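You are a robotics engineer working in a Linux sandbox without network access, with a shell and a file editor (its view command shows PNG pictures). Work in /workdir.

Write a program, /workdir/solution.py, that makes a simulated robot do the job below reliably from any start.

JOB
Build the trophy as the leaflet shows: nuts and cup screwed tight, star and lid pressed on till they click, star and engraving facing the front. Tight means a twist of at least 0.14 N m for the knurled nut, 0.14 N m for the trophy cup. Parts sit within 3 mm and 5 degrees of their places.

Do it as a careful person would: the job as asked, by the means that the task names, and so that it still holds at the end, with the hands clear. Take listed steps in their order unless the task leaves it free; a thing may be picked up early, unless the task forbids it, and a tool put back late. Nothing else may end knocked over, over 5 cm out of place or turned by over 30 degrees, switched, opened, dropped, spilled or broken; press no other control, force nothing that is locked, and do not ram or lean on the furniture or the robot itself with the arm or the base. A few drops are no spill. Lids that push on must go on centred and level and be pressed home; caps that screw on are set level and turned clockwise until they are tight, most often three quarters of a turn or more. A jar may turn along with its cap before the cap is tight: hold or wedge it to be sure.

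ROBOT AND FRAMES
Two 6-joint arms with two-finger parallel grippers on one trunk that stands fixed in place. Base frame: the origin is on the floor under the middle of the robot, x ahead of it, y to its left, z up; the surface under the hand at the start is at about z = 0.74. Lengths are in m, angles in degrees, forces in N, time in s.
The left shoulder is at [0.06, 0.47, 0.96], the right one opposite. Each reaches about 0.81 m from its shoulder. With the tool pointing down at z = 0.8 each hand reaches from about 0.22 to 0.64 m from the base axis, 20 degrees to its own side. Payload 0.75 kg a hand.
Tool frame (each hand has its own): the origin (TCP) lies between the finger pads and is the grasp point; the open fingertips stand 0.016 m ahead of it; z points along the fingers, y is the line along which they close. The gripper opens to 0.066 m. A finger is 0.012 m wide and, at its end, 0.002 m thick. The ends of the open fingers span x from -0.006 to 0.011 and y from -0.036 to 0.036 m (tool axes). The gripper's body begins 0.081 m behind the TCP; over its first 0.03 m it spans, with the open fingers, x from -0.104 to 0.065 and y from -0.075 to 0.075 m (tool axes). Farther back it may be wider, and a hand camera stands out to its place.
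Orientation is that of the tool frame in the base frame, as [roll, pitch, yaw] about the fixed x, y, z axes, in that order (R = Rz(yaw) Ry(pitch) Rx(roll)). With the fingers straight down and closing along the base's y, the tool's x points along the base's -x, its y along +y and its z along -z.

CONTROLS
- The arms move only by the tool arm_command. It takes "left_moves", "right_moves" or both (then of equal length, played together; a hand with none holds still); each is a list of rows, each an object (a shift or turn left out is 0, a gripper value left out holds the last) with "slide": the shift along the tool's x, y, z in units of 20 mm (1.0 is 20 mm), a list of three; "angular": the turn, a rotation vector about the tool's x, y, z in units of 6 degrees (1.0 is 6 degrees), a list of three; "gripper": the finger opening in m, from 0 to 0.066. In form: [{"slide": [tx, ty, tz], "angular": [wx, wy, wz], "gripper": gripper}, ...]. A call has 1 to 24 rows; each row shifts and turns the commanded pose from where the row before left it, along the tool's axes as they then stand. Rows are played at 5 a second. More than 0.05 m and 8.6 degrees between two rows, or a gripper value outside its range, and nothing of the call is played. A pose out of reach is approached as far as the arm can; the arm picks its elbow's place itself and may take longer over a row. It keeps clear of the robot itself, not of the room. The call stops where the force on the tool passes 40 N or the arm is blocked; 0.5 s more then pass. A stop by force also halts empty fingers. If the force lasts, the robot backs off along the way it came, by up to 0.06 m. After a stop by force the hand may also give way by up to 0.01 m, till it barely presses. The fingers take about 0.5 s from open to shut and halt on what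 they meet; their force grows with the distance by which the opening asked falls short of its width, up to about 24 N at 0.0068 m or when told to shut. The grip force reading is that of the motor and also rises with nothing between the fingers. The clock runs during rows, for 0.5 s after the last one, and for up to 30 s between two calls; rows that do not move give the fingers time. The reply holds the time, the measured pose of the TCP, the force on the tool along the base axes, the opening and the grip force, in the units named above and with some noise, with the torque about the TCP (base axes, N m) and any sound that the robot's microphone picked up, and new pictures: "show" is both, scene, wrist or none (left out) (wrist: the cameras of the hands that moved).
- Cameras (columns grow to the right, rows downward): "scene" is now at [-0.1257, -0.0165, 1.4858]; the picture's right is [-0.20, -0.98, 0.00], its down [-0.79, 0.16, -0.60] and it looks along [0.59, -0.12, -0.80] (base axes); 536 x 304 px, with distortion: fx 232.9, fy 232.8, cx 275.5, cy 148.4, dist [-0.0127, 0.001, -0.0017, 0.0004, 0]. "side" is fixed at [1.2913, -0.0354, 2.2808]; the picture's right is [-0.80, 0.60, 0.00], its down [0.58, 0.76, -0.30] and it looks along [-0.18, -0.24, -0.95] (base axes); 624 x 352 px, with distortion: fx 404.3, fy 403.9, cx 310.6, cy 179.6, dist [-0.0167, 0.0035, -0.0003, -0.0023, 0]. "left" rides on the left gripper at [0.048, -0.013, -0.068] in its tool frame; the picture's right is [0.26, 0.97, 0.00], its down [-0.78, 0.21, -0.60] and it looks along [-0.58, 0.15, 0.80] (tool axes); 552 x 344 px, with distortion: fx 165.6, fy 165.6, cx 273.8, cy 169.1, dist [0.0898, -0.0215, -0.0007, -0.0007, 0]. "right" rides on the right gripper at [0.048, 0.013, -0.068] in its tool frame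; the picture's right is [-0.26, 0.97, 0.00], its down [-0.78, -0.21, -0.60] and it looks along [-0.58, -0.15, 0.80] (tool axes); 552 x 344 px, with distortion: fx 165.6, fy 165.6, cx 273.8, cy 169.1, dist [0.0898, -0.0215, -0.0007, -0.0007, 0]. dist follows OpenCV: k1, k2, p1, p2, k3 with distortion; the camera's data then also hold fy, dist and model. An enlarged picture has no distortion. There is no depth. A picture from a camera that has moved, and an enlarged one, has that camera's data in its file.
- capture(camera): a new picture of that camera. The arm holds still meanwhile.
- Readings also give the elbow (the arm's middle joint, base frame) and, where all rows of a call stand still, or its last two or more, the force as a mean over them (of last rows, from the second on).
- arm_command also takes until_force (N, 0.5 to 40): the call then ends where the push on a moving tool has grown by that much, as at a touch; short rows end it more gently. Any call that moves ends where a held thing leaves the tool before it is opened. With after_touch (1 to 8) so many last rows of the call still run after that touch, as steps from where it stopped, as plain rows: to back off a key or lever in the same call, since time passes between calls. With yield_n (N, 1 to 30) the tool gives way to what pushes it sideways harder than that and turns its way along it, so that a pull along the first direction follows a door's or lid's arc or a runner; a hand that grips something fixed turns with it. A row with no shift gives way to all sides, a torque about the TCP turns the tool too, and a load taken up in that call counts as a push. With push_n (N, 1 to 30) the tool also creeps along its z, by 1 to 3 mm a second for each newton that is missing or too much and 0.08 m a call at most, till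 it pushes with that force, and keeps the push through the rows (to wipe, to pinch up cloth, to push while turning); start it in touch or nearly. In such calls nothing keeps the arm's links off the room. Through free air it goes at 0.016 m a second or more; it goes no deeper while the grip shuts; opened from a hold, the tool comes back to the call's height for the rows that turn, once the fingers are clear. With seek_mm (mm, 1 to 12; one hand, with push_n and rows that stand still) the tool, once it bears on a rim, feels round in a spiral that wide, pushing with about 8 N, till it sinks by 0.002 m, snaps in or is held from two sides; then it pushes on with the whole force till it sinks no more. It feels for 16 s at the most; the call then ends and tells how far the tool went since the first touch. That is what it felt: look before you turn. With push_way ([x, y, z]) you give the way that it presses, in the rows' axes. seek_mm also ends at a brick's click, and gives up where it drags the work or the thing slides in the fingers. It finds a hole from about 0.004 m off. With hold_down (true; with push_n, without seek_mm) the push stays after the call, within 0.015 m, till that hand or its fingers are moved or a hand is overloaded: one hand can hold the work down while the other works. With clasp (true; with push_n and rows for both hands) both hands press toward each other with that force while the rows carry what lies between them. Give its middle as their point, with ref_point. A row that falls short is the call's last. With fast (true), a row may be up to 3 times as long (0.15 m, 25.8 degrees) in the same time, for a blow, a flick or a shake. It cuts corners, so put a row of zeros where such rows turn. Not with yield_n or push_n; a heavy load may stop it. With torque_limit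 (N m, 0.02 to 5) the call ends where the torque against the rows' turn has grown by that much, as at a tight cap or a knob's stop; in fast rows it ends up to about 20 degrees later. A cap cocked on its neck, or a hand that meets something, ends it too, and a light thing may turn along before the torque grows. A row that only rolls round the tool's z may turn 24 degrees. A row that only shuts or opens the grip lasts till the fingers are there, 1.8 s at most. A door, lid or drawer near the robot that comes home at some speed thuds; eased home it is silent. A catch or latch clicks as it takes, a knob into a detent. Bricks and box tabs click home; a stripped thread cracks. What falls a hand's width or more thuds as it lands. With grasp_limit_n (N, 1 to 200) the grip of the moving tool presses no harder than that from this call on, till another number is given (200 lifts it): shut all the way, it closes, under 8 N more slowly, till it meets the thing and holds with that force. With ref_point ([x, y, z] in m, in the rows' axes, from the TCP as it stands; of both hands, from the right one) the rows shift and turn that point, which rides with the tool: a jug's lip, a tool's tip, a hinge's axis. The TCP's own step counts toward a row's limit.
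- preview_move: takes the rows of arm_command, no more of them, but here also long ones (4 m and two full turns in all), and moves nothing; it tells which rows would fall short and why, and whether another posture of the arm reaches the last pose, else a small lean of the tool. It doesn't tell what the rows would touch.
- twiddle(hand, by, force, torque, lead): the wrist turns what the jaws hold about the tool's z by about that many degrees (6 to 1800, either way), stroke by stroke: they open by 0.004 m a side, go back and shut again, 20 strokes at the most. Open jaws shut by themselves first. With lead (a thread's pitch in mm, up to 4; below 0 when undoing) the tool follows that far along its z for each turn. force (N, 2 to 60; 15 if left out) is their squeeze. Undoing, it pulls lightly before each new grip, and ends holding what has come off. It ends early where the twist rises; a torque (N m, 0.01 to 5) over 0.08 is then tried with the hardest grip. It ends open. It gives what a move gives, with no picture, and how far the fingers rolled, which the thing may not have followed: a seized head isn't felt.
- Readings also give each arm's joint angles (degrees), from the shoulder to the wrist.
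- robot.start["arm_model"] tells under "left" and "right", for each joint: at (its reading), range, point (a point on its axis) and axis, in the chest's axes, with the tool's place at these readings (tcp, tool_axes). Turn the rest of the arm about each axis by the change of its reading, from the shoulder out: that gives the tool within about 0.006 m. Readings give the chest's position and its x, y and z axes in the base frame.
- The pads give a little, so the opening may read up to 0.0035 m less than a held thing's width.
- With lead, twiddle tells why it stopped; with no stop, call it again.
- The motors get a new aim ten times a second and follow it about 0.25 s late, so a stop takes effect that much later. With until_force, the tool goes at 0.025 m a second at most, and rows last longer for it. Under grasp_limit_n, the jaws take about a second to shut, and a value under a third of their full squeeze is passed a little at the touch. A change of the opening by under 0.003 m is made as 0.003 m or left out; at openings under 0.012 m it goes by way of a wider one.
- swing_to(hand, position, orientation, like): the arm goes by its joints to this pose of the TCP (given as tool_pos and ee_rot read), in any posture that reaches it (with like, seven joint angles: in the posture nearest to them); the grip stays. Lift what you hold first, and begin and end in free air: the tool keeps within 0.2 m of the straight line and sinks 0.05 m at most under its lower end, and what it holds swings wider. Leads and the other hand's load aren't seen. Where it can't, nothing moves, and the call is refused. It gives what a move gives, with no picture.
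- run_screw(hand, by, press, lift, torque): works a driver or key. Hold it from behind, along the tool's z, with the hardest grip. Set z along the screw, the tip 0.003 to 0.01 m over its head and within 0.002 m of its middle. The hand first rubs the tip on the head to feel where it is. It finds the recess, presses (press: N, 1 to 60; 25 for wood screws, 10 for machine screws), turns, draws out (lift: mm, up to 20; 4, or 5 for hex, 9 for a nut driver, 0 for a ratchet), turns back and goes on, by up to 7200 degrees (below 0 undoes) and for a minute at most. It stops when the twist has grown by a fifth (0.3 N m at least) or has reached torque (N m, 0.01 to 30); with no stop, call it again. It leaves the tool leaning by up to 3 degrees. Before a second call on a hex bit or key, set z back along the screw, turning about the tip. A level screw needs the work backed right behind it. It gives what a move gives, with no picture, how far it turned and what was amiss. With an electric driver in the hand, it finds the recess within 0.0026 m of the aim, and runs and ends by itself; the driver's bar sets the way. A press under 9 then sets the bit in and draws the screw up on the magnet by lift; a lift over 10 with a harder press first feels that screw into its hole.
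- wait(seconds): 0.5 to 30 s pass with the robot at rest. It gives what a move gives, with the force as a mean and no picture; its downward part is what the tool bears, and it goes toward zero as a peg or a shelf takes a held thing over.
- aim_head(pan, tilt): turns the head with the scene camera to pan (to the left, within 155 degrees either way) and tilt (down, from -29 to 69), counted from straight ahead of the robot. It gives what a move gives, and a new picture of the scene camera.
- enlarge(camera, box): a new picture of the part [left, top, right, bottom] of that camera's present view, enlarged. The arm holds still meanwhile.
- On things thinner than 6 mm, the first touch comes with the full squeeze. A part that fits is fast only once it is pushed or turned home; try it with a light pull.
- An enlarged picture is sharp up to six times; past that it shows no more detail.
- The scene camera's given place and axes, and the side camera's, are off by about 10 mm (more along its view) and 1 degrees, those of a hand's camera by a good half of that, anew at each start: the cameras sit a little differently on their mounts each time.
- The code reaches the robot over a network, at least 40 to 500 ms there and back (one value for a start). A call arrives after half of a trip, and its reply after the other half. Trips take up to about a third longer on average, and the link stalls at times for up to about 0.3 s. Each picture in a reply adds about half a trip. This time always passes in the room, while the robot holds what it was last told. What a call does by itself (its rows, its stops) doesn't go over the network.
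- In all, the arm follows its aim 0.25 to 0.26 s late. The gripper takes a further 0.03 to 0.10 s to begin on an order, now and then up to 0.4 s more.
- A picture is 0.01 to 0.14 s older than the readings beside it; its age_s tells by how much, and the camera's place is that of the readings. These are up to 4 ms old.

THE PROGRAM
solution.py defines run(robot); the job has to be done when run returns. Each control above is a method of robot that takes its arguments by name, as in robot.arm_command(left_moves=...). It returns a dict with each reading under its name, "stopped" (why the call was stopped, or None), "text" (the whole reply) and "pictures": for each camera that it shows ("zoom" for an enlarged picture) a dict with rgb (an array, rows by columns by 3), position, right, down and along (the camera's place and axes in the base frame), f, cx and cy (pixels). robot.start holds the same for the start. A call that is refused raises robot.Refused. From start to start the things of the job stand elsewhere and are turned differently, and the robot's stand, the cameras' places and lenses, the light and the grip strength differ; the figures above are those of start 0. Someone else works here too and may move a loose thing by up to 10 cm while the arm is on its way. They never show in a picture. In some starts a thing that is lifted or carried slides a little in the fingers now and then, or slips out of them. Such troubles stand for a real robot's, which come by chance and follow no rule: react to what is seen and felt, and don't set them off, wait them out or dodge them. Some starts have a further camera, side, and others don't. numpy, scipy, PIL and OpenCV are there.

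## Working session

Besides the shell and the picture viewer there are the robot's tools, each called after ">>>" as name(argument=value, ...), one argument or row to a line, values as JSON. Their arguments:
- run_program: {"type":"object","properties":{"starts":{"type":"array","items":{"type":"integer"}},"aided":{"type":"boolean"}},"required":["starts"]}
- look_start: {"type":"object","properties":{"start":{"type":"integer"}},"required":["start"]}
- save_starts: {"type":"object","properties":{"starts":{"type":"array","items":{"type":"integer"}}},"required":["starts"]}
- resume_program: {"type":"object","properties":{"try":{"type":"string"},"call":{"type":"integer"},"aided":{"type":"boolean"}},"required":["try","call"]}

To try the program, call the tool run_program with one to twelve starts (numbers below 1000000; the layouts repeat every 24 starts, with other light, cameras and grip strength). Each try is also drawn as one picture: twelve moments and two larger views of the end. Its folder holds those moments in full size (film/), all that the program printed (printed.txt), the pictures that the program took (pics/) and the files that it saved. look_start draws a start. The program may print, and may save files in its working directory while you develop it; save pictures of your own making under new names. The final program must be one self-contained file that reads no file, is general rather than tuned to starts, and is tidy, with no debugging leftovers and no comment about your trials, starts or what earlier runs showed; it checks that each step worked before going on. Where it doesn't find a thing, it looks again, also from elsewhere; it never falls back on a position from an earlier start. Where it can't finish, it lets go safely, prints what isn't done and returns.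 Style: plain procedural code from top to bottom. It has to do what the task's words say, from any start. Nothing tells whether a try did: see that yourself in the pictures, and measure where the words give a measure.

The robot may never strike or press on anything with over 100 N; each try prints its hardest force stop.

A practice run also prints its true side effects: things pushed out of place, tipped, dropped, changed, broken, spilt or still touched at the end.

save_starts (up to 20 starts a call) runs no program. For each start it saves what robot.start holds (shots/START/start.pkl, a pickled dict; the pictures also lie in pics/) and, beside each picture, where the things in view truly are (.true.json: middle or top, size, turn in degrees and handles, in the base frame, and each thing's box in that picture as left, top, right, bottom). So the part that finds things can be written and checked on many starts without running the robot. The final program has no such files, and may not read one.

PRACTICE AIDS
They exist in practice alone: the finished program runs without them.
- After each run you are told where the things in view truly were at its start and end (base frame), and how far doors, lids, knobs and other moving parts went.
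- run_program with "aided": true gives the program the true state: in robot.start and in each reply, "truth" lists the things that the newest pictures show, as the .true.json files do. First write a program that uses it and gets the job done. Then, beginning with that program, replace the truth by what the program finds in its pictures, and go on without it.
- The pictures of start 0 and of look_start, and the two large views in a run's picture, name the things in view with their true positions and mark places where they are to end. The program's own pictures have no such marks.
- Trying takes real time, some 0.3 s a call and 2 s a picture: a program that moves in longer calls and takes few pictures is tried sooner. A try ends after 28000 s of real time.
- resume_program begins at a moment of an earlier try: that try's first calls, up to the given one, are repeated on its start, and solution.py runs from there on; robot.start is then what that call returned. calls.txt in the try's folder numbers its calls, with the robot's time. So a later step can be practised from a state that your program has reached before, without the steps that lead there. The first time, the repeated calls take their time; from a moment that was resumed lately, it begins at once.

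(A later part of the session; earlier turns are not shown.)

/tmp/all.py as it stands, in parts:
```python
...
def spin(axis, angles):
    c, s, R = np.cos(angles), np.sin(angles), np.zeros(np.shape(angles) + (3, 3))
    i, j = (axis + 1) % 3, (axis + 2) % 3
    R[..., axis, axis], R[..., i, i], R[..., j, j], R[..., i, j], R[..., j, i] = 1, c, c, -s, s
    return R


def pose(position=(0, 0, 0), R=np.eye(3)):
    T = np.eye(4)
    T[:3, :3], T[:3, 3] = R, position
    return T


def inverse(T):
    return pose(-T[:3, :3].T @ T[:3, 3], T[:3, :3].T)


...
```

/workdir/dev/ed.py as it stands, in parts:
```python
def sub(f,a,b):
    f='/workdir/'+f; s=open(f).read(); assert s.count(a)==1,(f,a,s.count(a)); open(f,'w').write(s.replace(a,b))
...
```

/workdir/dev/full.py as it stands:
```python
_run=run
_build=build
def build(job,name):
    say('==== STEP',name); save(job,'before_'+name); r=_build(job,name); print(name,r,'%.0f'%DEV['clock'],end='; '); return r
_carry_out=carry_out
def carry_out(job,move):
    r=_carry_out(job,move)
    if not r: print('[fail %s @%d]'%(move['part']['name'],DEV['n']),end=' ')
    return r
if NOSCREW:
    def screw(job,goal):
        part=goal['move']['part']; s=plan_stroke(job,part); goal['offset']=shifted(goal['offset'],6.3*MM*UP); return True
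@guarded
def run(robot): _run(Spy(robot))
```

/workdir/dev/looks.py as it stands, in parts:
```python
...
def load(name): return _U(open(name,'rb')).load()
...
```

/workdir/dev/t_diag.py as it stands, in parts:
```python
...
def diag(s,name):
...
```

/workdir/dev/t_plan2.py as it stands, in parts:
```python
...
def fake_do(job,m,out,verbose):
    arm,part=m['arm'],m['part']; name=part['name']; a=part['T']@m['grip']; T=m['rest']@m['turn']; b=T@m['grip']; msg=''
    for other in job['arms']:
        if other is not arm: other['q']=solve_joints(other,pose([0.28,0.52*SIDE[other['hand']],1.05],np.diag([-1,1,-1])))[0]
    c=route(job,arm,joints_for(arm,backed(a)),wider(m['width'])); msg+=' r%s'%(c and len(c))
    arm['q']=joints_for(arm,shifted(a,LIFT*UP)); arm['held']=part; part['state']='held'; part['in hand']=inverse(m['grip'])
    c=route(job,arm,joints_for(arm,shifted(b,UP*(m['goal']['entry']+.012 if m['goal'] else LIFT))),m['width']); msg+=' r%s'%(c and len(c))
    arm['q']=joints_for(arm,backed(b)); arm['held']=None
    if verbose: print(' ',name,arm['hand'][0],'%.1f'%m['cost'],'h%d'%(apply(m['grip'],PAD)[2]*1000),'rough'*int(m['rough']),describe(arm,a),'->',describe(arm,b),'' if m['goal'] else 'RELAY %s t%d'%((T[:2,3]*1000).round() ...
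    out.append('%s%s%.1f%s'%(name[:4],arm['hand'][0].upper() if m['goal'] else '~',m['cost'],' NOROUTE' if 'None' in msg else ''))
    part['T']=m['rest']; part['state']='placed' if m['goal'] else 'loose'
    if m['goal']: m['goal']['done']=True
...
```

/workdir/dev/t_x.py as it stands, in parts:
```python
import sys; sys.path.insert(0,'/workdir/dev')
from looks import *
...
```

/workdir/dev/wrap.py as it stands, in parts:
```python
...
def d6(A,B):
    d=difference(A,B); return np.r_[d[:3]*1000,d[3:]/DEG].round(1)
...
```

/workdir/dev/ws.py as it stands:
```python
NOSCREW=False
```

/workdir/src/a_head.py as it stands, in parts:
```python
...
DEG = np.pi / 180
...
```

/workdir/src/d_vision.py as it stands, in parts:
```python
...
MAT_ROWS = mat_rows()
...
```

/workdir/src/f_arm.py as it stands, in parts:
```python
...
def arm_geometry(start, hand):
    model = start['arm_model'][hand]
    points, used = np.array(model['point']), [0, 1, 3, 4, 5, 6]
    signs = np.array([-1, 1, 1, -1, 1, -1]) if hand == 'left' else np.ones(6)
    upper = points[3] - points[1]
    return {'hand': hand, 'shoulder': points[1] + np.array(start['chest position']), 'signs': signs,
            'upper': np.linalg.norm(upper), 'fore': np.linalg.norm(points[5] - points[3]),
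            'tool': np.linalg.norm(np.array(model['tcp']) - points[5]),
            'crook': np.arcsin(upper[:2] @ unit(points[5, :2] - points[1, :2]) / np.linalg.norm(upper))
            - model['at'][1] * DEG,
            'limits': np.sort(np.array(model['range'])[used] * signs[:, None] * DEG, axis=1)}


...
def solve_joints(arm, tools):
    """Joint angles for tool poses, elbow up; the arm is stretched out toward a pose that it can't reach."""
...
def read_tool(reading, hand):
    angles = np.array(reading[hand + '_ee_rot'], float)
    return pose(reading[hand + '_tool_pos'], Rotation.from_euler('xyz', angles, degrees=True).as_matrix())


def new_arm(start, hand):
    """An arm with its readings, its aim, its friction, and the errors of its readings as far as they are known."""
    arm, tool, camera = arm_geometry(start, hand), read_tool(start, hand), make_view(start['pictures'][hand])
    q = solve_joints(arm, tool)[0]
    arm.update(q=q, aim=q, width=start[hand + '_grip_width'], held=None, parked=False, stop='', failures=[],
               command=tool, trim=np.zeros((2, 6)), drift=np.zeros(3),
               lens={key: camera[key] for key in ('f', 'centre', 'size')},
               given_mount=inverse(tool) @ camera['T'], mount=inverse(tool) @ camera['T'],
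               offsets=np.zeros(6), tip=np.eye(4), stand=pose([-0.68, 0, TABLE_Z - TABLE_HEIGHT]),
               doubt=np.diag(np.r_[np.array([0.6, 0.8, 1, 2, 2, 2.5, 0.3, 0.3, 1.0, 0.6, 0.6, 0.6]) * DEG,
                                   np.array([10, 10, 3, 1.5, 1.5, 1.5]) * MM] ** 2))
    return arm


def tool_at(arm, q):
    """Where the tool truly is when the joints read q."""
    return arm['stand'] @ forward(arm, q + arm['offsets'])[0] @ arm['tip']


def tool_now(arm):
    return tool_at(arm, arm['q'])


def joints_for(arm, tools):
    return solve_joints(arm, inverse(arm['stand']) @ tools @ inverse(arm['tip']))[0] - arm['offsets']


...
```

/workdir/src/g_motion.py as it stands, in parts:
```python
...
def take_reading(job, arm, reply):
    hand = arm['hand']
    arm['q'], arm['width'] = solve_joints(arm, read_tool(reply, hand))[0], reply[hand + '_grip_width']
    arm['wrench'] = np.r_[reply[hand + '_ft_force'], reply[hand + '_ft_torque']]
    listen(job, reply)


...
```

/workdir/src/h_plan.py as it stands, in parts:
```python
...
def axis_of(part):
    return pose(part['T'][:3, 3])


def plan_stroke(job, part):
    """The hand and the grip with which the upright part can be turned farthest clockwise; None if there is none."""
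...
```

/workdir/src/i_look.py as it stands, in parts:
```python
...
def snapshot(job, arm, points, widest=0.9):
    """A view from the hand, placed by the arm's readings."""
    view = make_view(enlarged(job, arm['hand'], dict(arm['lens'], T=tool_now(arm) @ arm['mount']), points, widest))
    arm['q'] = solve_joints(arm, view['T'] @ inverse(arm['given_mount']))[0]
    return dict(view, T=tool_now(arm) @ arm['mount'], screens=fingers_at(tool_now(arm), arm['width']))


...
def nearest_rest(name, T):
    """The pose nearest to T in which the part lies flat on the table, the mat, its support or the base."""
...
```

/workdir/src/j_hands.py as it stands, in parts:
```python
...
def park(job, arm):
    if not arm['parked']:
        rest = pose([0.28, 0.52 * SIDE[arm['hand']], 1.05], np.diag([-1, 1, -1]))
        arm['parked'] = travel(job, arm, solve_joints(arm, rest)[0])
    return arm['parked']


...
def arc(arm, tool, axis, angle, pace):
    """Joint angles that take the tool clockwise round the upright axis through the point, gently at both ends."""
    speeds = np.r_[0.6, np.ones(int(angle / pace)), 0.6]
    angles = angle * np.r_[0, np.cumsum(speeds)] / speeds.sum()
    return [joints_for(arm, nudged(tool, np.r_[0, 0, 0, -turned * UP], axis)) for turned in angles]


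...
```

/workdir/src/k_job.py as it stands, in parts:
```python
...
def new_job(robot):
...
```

```bash
cd /workdir; cat > /tmp/e.py <<'EOF'
import sys; sys.path.insert(0,'/workdir/dev')
from ed import *
sub('src/f_arm.py',"solve_joints(arm, tool)[0]","solve_joints(arm, tool)")
sub('src/f_arm.py',"inverse(arm['tip']))[0]","inverse(arm['tip']))")
sub('src/g_motion.py',"read_tool(reply, hand))[0]","read_tool(reply, hand))")
sub('src/i_look.py',"inverse(arm['given_mount']))[0]","inverse(arm['given_mount']))")
sub('src/j_hands.py',"solve_joints(arm, rest)[0]","solve_joints(arm, rest)")
sub('dev/t_plan2.py',"np.diag([-1,1,-1])))[0]","np.diag([-1,1,-1])))")
sub('src/f_arm.py',"""            - model['at'][1] * DEG,
            'limits': np.sort(np.array(model['range'])[used] * signs[:, None] * DEG, axis=1)}""","""            - model['at'][1] * DEG}""")
sub('src/f_arm.py',"points, used = np.array(model['point']), [0, 1, 3, 4, 5, 6]","points = np.array(model['point'])")
EOF
./py /tmp/e.py; awk 'length>120 {print FILENAME":"FNR": "$0}' src/*.py; cat > dev/t_smoke.py <<'EOF'
import sys; sys.path.insert(0,'/workdir/dev')
from looks import *
import ast,builtins
src=''.join(open(f).read() for f in sorted(glob.glob('/workdir/src/*.py'))); tree=ast.parse(src)
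top={n.name for n in tree.body if isinstance(n,ast.FunctionDef)}|{t.id for n in tree.body if isinstance(n,ast.Assign) for t in n.targets if isinstance(t,ast.Name)}
used={n.id for n in ast.walk(tree) if isinstance(n,ast.Name) and isinstance(n.ctx,ast.Load)}
print('unused',top-used)
import symtable
def walk(t):
    for s in t.get_symbols():
        if s.is_global() and s.is_referenced() and s.get_name() not in globals() and not hasattr(builtins,s.get_name()): print('UNDEFINED',t.get_name(),s.get_name())
        if t.get_type()=='function' and s.is_local() and not s.is_referenced() and s.get_name() not in('_','.0') and not any(s.get_name() in c.get_identifiers() for c in t.get_children()): print('unref',t.get_name(),s.get_name())
    for c in t.get_children(): walk(c)
walk(symtable.symtable(src,'s','exec'))
start=pickle.load(open('/workdir/shots/3/start.pkl','rb'))
class R: pass
r=R(); r.start=start; job=new_job(r); arm=job['arms'][0]; print(arm['q']/DEG, d6(tool_at(arm,joints_for(arm,tool_now(arm))),tool_now(arm)))
job,hand,views,truth=load('runs/036_start57/look_0620.pkl'); cup=[p for p in job['parts'] if p['name']=='cup'][0]
s=plan_stroke(job,cup); print(s['cost'],len(arc(s['arm'],axis_of(cup)@s['grip'],cup['T'][:3,3],s['angle'],s['pace'])))
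print(nearest_rest('star',pose([0,0,.012],spin(1,1.7)))[:3,3],len(MAT_ROWS))
EOF
./py dev/t_smoke.py; ./mk.sh dev/ws.py dev/full.py
```

```text
unused set()
UNDEFINED top side
UNDEFINED top hand
UNDEFINED top y
UNDEFINED top way
UNDEFINED top x
UNDEFINED top width
UNDEFINED top skew
unref slab half
unref finger_solid side
unref finger_solid z
unref finger_solid y0
unref finger_solid y1
unref hand_body side
unref fingers_at tool
unref fingers_at opening
unref fit_pose rows_of
unref stitched lens
unref stitched frame
unref rests rare
unref rests roll
unref rests hinge
unref find_parts middle
unref joint_steps arm
unref learn_lags ways
unref eased last
unref distance_field layer
unref hand_gaps openings
unref hand_gaps fingers
unref grips_of clear
unref costs_at among
unref take_costs part
unref take_costs grips
unref take_costs points
unref plan_move goal
unref plan_aside solid
unref hardship gone
unref hardship shift
unref neighbours part
unref run_over shift
unref run_over poses
unref genexpr at
unref route tuck
unref bodies_of without
unref corners_of margin
unref corners_of corners
unref take_in middle
unref survey_picture job
unref survey_picture lens
unref still_held job
unref arc arm
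unref arc tool
unref arc axis
unref pushes arm
unref pushes point
unref pushes force
unref parts_that_are state
unref parts_that_are name
[-60.19  15.52  63.77  -0.05 101.43 -60.2 ] [0. 0. 0. 0. 0. 0.]
6.320886508072731 12
[ 0.   -0.    0.01] 1040
2448 solution.py
```

```bash
cd /workdir && ls && wc -l src/*.py solution.py && cat mk.sh && cat dev/sum.sh && ./mk.sh dev/ws.py dev/full.py && ./py dev/t_smoke.py | tail -5
```

```text
__pycache__
dev
mk.sh
pics
py
runs
shots
solution.py
src
src_bak_1
src_bak_2
src_bak_3
src_bak_4
src_bak_5
src_bak_6
src_old
start0
    24 src/a_head.py
   228 src/b_geom.py
    91 src/c_models.py
   270 src/d_vision.py
   172 src/e_find.py
   102 src/f_arm.py
   175 src/g_motion.py
   400 src/h_plan.py
   244 src/i_look.py
   302 src/j_hands.py
   311 src/k_job.py
  2448 solution.py
  4767 total
#!/bin/bash
cd /workdir; cat src/*.py dev/wrap.py "$@" > solution.py; python3 -m py_compile solution.py && wc -l solution.py
#!/bin/bash
# sum.sh run : one line per move, with what went amiss
awk '
/plan_move|plan_aside/ {sub(/.*(==|t[0-9]+ NONE)/,""); gsub(/ q\[[^]]*\]/,""); printf "\n%s |",$0; next}
/ enter calls/ {printf " enter%s%s",$6,($8=="True"?"":"-FAIL"); next}
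/ judge calls/ {printf " j(%s,%s)",substr($(NF-2),1,1),substr($NF,1,1); next}
/SOUND/ {printf " %s@%s",$NF,$1; next}
/STOPPED/ && !/torque grew/ {printf " STOP@%s",$1; next}
/ (approach|take_hold|pick|set_down|carry_out|thread_on|screw|has_room) calls.*False/ {printf " %s-FALSE@%s",$4,$1; next}
/ travel calls.* False/ {printf " travel-FALSE@%s",$1; next}
/ (search|put_back|get_unstuck|drag_base|survey) calls/ {printf " %s@%s",$4,$1; next}
/ firm_stroke/ {printf "%s",($8=="True"?" T":" f"); next}
/ reg sh/ {split($5,a,"sh"); if (a[2]<0.43) printf " reg%s@%s",a[2],$1; next}
/Traceback|Error/ {print}
' /workdir/runs/$1/log.txt; echo
2448 solution.py
unref parts_that_are state
unref parts_that_are name
[-60.19  15.52  63.77  -0.05 101.43 -60.2 ] [0. 0. 0. 0. 0. 0.]
6.320886508072731 12
[ 0.   -0.    0.01] 1040
```

>>> run_program(
  starts=[26,27],
  aided=false,
)

```text
start 26: the program ran to its end; ended at 1553 s after 695 calls; force stops 0; side effects: none; picture: runs/039_start26/film.png
truly, at the start (base frame, m): wide column foot middle [0.485, 0.141, 0.758], turned -177.0 degrees; tall column middle [0.564, -0.138, 0.787], turned -19.0 degrees; wide column foot middle [0.653, -0.117, 0.758], turned 136.0 degrees; tall column middle [0.371, 0.02, 0.775], turned 55.0 degrees; upper deck middle [0.64, 0.275, 0.799], turned -90.0 degrees; small riser middle [0.354, -0.313, 0.747], turned 4.0 degrees; short column middle [0.43, -0.186, 0.768], turned 136.0 degrees; flat collar middle [0.437, -0.425, 0.756], turned -36.0 degrees; engraved plate middle [0.545, 0.285, 0.768], turned -90.0 degrees; knurled nut middle [0.443, 0.202, 0.758], turned -22.0 degrees; knurled nut middle [0.45, -0.265, 0.758], turned -90.0 degrees; star ornament middle [0.352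, 0.231, 0.749], turned -128.0 degrees; trophy cup middle [0.625, -0.238, 0.776], turned -163.0 degrees; trophy lid middle [0.645, -0.325, 0.771], turned -90.0 degrees; trophy base middle [0.51, -0.015, 0.821], turned -90.0 degrees
truly, at the end (base frame, m): wide column foot middle [0.518, 0.044, 0.788], turned -152.0 degrees; tall column middle [0.523, -0.068, 0.829], turned -9.0 degrees; wide column foot middle [0.523, -0.069, 0.788], turned -172.0 degrees; tall column middle [0.519, 0.044, 0.829], turned 19.0 degrees; upper deck middle [0.522, -0.012, 0.903], turned -87.0 degrees; small riser middle [0.521, -0.012, 0.885], turned 100.0 degrees; short column middle [0.521, -0.011, 0.908], turned 78.0 degrees; flat collar middle [0.521, -0.013, 0.928], turned 82.0 degrees; engraved plate middle [0.466, -0.015, 0.798], turned -87.0 degrees; knurled nut middle [0.518, 0.043, 0.884], turned -138.0 degrees; knurled nut middle [0.524, -0.069, 0.884], turned 22.0 degrees; star ornament middle [0.521, -0.013, 0.813], turned -87.0 degrees; trophy cup middle [0.522, -0.012, 0.965], turned -6.0 degrees; trophy lid middle [0.522, -0.012, 1.011], turned -25.0 degrees
star True 287; foot True 381; tall column True 499; plate True 542; deck True 584; nut True 1028; riser True 1075; short column True 1124; collar True 1166; [fail cup @549] cup True 1509; lid True 1546; The trophy is built.

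start 27: the program ran to its end; ended at 2013 s after 930 calls; force stops 0; side effects: none; picture: runs/039_start27/film.png
truly, at the start (base frame, m): wide column foot middle [0.468, 0.406, 0.758], turned 130.0 degrees; tall column middle [0.405, 0.377, 0.787], turned -100.0 degrees; wide column foot middle [0.61, 0.118, 0.758], turned -140.0 degrees; tall column middle [0.604, -0.324, 0.787], turned -30.0 degrees; upper deck middle [0.64, 0.375, 0.799], turned -90.0 degrees; small riser middle [0.538, -0.063, 0.759], turned 126.0 degrees; short column middle [0.528, -0.368, 0.752], turned -2.0 degrees; flat collar middle [0.362, -0.176, 0.744], turned -85.0 degrees; engraved plate middle [0.545, 0.385, 0.768], turned -90.0 degrees; knurled nut middle [0.468, 0.304, 0.758], turned 77.0 degrees; knurled nut middle [0.45, -0.165, 0.758], turned -90.0 degrees; star ornament middle [0.493, 0.506, 0.756], turned 27.0 degrees; trophy cup middle [0.645, -0.115, 0.785], turned -90.0 degrees; trophy lid middle [0.626, -0.216, 0.771], turned 115.0 degrees; trophy base middle [0.51, 0.085, 0.821], turned -90.0 degrees; red job board middle [0.655, 0.085, 0.75], turned -90.0 degrees
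truly, at the end (base frame, m): wide column foot middle [0.534, 0.145, 0.788], turned 129.0 degrees; tall column middle [0.535, 0.146, 0.829], turned 116.0 degrees; wide column foot middle [0.528, 0.034, 0.788], turned -42.0 degrees; tall column middle [0.529, 0.033, 0.829], turned 42.0 degrees; upper deck middle [0.532, 0.09, 0.903], turned -92.0 degrees; small riser middle [0.532, 0.09, 0.885], turned 163.0 degrees; short column middle [0.532, 0.09, 0.908], turned -155.0 degrees; flat collar middle [0.532, 0.089, 0.928], turned 1.0 degrees; engraved plate middle [0.477, 0.092, 0.798], turned -93.0 degrees; knurled nut middle [0.535, 0.145, 0.884], turned -111.0 degrees; knurled nut middle [0.529, 0.033, 0.884], turned 6.0 degrees; star ornament middle [0.532, 0.089, 0.813], turned 86.0 degrees; trophy cup middle [0.532, 0.09, 0.971], turned -39.0 degrees; trophy lid middle [0.626, -0.216, 0.771], turned 115.0 degrees
star True 325; foot True 429; tall column True 559; plate True 596; deck True 644; nut True 1103; riser True 1146; short column True 1197; [fail collar @523] [fail collar @534] [fail collar @547] collar True 1319; [fail cup @630] [fail cup @691] [fail cup @727] [fail cup @760] [fail cup @793] [fail cup @846] [fail cup @877] [fail cup @908] cup False 2008; Not done: cup, lid
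```

```bash
cd /workdir && dev/sum.sh 039_start26; dev/sum.sh 039_start27; cat dev/lg.sh
```

```text
 survey@11
 ASIDE tall column right 6.7 az41 ln20 -> az150 ln19 [-350. -150.] | reg0.00@49 reg0.00@49
 star left 12.1 h10 az-57 ln43 UP -> az-102 ln59 RELAY [-235.  350.] t0 rough0 |
 star left 4.4 h10 az42 ln55 -> az-18 ln56  | enter3 j(F,F) j(F,F) snap@115 j(F,T)
 foot left 3.5 h7 az-94 ln35 -> az-75 ln36  | enter2 j(T,T)
 foot right 4.5 h7 az30 ln39 -> az79 ln40  | enter7 j(T,T)
 tall column right 2.4 h35 az130 ln27 -> az29 ln28  | enter5 j(T,T)
 tall column left 2.5 h35 az0 ln24 -> az-40 ln24  | enter6 j(T,T)
 plate left 3.3 h22 az-93 ln15 -> az-90 ln16  | enter11 j(T,T)
 deck left 2.5 h37 az-59 ln36 -> az-61 ln36  | enter5 j(T,T)
 nut left 3.2 h9 az-100 ln27 -> az-10 ln28  | enter3 j(F,F) f T T
 nut right 3.0 h9 az100 ln20 -> az60 ln20  | enter6 j(F,F) f f T f T T
 riser right 3.3 h7 az-54 ln32 -> az40 ln32  | enter5 j(T,T)
 short column right 2.5 h18 az99 ln31 -> az40 ln31  | enter6 j(T,T)
 collar right 2.3 h7 az-71 ln32 -> az45 ln31  | enter2 j(T,T)
 cup right 7.1 h54 az0 ln12 UP -> az30 ln88 UP  | approach-FALSE@540 pick-FALSE@540 survey@549 carry_out-FALSE@549
 cup right 8.4 h54 az82 ln24 UP -> az30 ln88 UP  | enter4 j(F,F) f f f f T T
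 lid right 2.8 h28 az-31 ln39 -> az33 ln40  | enter5 snap@689 j(F,T)
 survey@11
 ASIDE foot left 9.1 az10 ln27 -> az-130 ln27 [-315.  150.] |
 star left 4.4 h10 az147 ln31 UP -> az-17 ln64  | enter22 j(F,F) j(F,F) j(T,F) j(F,F) snap@136 j(F,T)
 foot left 3.6 h7 az44 ln31 -> az-74 ln32  | enter5 j(T,T)
 foot left 3.3 h7 az-80 ln31 -> az-79 ln32  | enter3 j(T,T)
 tall column right 2.9 h35 az-24 ln36 -> az50 ln36  | enter6 j(T,T)
 tall column left 2.2 h35 az97 ln12 -> az-39 ln12  | enter4 j(T,T)
 plate left 2.4 h23 az-89 ln12 -> az-89 ln12  | enter3 j(T,T)
 deck left 2.2 h38 az-24 ln24 -> az-25 ln24  | enter5 j(T,T)
 nut left 2.4 h9 az27 ln0 -> az-63 ln0  | enter4 j(F,F) T T
 nut right 3.5 h9 az99 ln39 -> az71 ln40  | enter5 j(F,F) f T T
 riser right 4.2 h7 az7 ln43 -> az51 ln44  | enter3 j(T,T)
 short column right 3.0 h18 az85 ln40 UP -> az52 ln47  | enter5 j(T,T)
 collar right 2.8 h7 az-14 ln33 UP -> az62 ln51  | approach-FALSE@514 pick-FALSE@514 survey@523 carry_out-FALSE@523
 collar right 3.0 h7 az159 ln42 UP -> az37 ln51  | approach-FALSE@526 pick-FALSE@526 survey@534 carry_out-FALSE@534
 collar right 3.1 h7 az158 ln10 -> az32 ln83 UP  | approach-FALSE@538 pick-FALSE@538 survey@547 carry_out-FALSE@547
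 collar right 3.3 h7 az-32 ln51 -> az62 ln51  | enter4 j(T,T)
 cup right 4.2 h53 az3 ln55 -> az72 ln55  | thread_on-FALSE@612 put_back@621 survey@630 carry_out-FALSE@630
 cup right 5.2 h53 az3 ln56 -> az72 ln55  | thread_on-FALSE@672 put_back@682 survey@691 carry_out-FALSE@691
 cup right 6.5 h54 az3 ln60 UP -> az72 ln59 UP  | enter4 STOP@711 j(F,F) survey@727 carry_out-FALSE@727 survey@734 search@746
 cup left 7.7 h54 az58 ln45 UP -> az-62 ln96 UP  | reg0.00@750 reg0.00@750 approach-FALSE@751 pick-FALSE@751 survey@760 carry_out-FALSE@760 survey@767 search@779
 cup left 7.5 h54 az19 ln23 UP -> az-62 ln96 UP  | approach-FALSE@784 pick-FALSE@784 survey@793 carry_out-FALSE@793 survey@800 search@814 survey@822 search@834
 cup left 9.9 h54 az-4 ln46 -> az-132 ln43 RELAY [-299.  238.] t78 rough0 | reg0.00@837 reg0.00@837 reg0.00@838 reg0.00@838 approach-FALSE@838 pick-FALSE@838 survey@846 carry_out-FALSE@846 survey@853 search@865
 cup left 11.1 h54 az-19 ln56 -> az-130 ln50 RELAY [-299.  238.] t78 rough0 | reg0.00@868 reg0.00@868 approach-FALSE@869 pick-FALSE@869 survey@877 carry_out-FALSE@877 survey@884 search@896
 cup left 5.9 h54 az30 ln19 -> az27 ln80 UP  | approach-FALSE@900 pick-FALSE@900 survey@908 carry_out-FALSE@908 survey@915 search@929
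#!/bin/bash
# lg.sh run from to [pattern to drop]
awk -v a=$2 -v b=$3 '$1>=a && $1<=b' /workdir/runs/$1/log.txt | grep -v "TEXT stops so far" | grep -vE "${4:-XXXX}" | sed -E 's/ +/ /g; s/calls 0 t0 //; s/-0\. /0 /g; s/([0-9])\. /\1 /g; s/\[ /[/g' | cut -c1-${W:-170}
```

View /workdir/runs/039_start27/film.png

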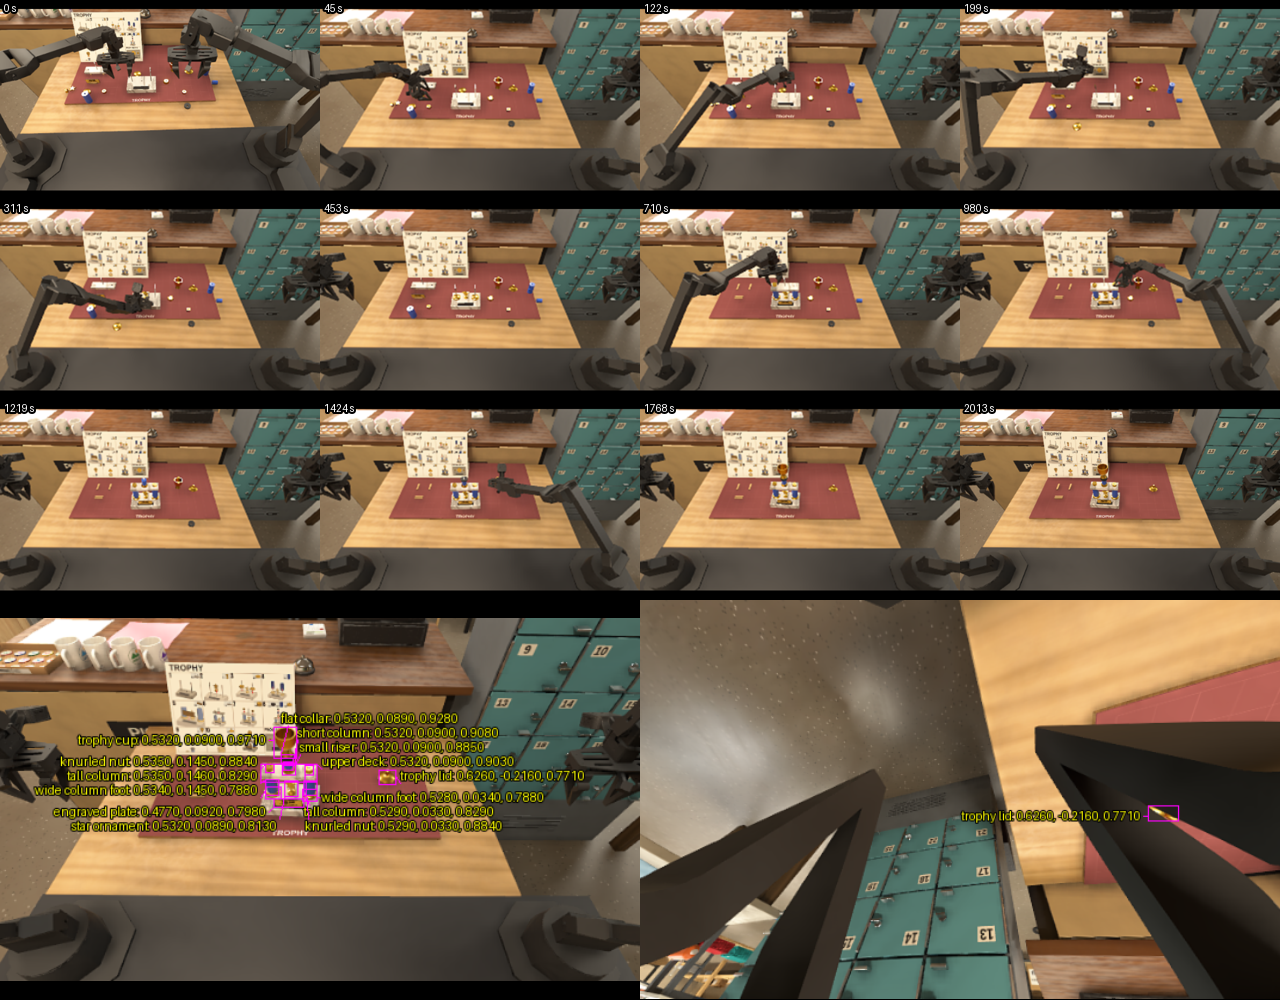

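```bash
cd /workdir && W=190 dev/lg.sh 039_start27 596 622 | head -90
```

```text
 596 1360 2920 glide calls 1 t4 left [0.5 0.3 -4.4 -0.4 0.3 -0.2]
 598 1360 2924 reg sh0.99 n75 su0 corr [0.2 -0.2 -0.3 0 0 0 ] sd [0.71 0.44 0.57] tries 100 t0.1
 598 1360 2924 fit measure_held cup sh0.90 n134 su0 moved [0 0 0 0.1 0 0 ] at [-128.7 2.2 197.2] tilt 0.5 t0.0
 598 1360 2924 fit measure_held cup sh0.89 n137 su0 moved [-0.1 0 -0.2 -0.3 0.5 -0.1] at [-129.1 2.1 197 ] tilt 1.1 t0.1
 598 1360 2924 fit measure_held cup sh0.90 n134 su0 moved [0 0 0 0 0 0.] at [-128.7 2.2 197.2] tilt 0.5 t0.0
 598 1360 2924 fit aim_at deck sh0.00 n0 su0 moved [0 0 0 0 0 0.] at [-130.1 2.8 112.1] tilt 0.2 t0.0
 599 1360 2926 fit base_from_head base sh0.84 n372 su0 moved [0.2 -0.2 0 0 0 -0.1] at [-143.8 2.4 -0.3] tilt 0.0 t0.0
 599 1360 2926 base_from_head calls 1 t2 base [-143.8 2.4] yaw 1.7 (known [-144 2.6] 1.8) TRUE []
 600 1365 2929 glide calls 1 t3 left [0.2 0.6 2.3 0.1 0 -0.3]
 602 1365 2933 reg sh0.98 n67 su0 corr [0.1 0 -0.2 0 0 0 ] sd [0.75 0.47 0.62] tries 100 t0.1
 602 1365 2933 fit measure_held cup sh0.90 n134 su0 moved [0.1 0 0 0 0 0 ] at [-128.7 3.3 206.9] tilt 0.2 t0.0
 602 1365 2933 fit measure_held cup sh0.90 n135 su0 moved [0 0 0 0 0 0.6] at [-128.7 3.3 206.9] tilt 0.2 t0.1
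 602 1365 2933 fit measure_held cup sh0.90 n134 su0 moved [0 0 0 0 0 0.] at [-128.7 3.3 206.9] tilt 0.2 t0.0
 602 1365 2933 fit aim_at deck sh0.00 n0 su0 moved [0 0 0 0 0 0.] at [-130.1 2.8 112.1] tilt 0.2 t0.0
 603 1365 2935 fit base_from_head base sh0.84 n372 su0 moved [0.2 -0.2 0 0 0 -0.1] at [-143.8 2.4 -0.3] tilt 0.0 t0.0
 603 1365 2935 base_from_head calls 1 t2 base [-143.8 2.4] yaw 1.7 (known [-144 2.6] 1.8) TRUE []
 604 1368 2938 glide calls 1 t3 left [-0.5 0.5 -1.6 -0.1 0.2 0 ]
 606 1368 2941 reg sh0.98 n69 su0 corr [0.2 0 -0.2 0 0 0 ] sd [0.76 0.47 0.61] tries 100 t0.1
 606 1368 2941 fit measure_held cup sh0.92 n134 su0 moved [0 0 0 0 0 0.] at [-129.7 2.2 205 ] tilt 0.1 t0.0
 606 1368 2941 fit measure_held cup sh0.91 n134 su0 moved [0 -0.1 0 0 0 0.2] at [-129.7 2.2 205 ] tilt 0.1 t0.1
 606 1368 2941 fit measure_held cup sh0.91 n134 su0 moved [0 0 0 0 0 0.] at [-129.6 2.2 205 ] tilt 0.1 t0.0
 606 1368 2941 fit aim_at deck sh0.00 n0 su0 moved [0 0 0 0 0 0.] at [-130.1 2.8 112.1] tilt 0.2 t0.0
 607 1368 2944 fit base_from_head base sh0.84 n372 su0 moved [0.2 -0.2 0 0 0 -0.1] at [-143.8 2.4 -0.3] tilt 0.0 t0.0
 607 1368 2944 base_from_head calls 1 t2 base [-143.8 2.4] yaw 1.7 (known [-144 2.6] 1.8) TRUE []
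 608 1372 2947 glide calls 1 t3 left [-0.1 0 -6.3 -0.3 0.6 -0.2]
 610 1372 2950 reg sh0.99 n77 su0 corr [0.1 0 -0.2 0 0 0 ] sd [0.74 0.44 0.59] tries 100 t0.1
 610 1372 2950 fit measure_held cup sh0.91 n134 su0 moved [0 0 0 0.1 0 0 ] at [-129.9 2 196.2] tilt 0.6 t0.0
 610 1372 2950 fit measure_held cup sh0.92 n134 su0 moved [0 0 0 0.1 0 0.3] at [-129.9 2 196.2] tilt 0.6 t0.1
 610 1372 2950 fit measure_held cup sh0.92 n134 su0 moved [0 0 0 0 0 0.] at [-129.9 2 196.1] tilt 0.6 t0.0
 610 1372 2950 fit aim_at deck sh0.00 n0 su0 moved [0 0 0 0 0 0.] at [-130.1 2.8 112.1] tilt 0.2 t0.0
 611 1372 2952 fit base_from_head base sh0.84 n372 su0 moved [0.2 -0.2 0 0 0 -0.1] at [-143.8 2.4 -0.3] tilt 0.0 t0.0
 611 1372 2952 base_from_head calls 1 t2 base [-143.8 2.4] yaw 1.7 (known [-144 2.6] 1.8) TRUE []
 612 1376 2955 glide calls 1 t3 left [-0.2 -0.1 1.8 0.2 0 0 ]
 612 1376 2955 thread_on calls 34 t84 -> False
 612 1376 2955 has_room -> True
 614 1384 2966 travel calls 2 t11 right True left [-0.1 1.2 0.3 0.1 -0.1 0.2] drift [-1 0.5 0.9]
 615 1384 2967 reg sh0.90 n121 su7 corr [0.5 1.5 1.4 -0.1 0.2 -0.1] sd [0.1 0.14 0.12] tries 100 t0.0
 615 1384 2967 fit measure_held cup sh0.92 n134 su0 moved [-0.1 0.1 -0.2 0.2 0.2 0 ] at [-9.5 -197.4 30.6] tilt 0.3 t0.0
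 615 1384 2967 fit measure_held cup sh0.93 n135 su0 moved [-0.1 0.1 -0.2 0.2 0.2 0.5] at [-9.5 -197.4 30.6] tilt 0.3 t0.1
 615 1384 2967 fit measure_held cup sh0.92 n134 su0 moved [-0.1 0.1 -0.2 0.1 0.1 0 ] at [-9.4 -197.5 30.6] tilt 0.1 t0.0
 616 1387 2971 glide calls 1 t4 left [0.2 -0.5 0.2 0.1 0.2 0.3]
 616 1387 2971 settle True left [-0.1 -0.3 1.7 0.1 0.2 0.3]
 617 1389 2974 steer calls 1 t3 at [-0.2 -1.2 0.6 0 0.2 0.3] w [-10.3 -9.4 6.8 0.11 0.04 0.05]
 617 1389 2974 lower calls 2 t7 at [-0.2 -1.2 0.6 0 0.2 0.3]
 619 1392 2984 set_grip calls 1 t5 66.0 -> 65.8
 620 1395 2987 glide calls 1 t4 left [-0.3 -1.6 0 0.1 0 0 ]
 621 1395 2989 reg sh0.86 n169 su0 corr [0.3 0.2 0 0 0 0 ] sd [0.11 0.17 0.13] tries 100 t0.0
 621 1395 2989 fit locate cup sh0.97 n151 su0 moved [0.4 -0.8 0 0.1 -0.3 -0.5] at [-9.1 -200.6 -0.1] tilt 0.3 t0.0
 621 1395 2989 fit locate cup sh0.96 n148 su0 moved [-0.2 0 0 0 0 0.1] at [-9.4 -200.7 0 ] tilt 0.0 t0.0
 621 1395 2989 set_down calls 9 t34 -> True
 621 1395 2989 put_back calls 9 t34 
```

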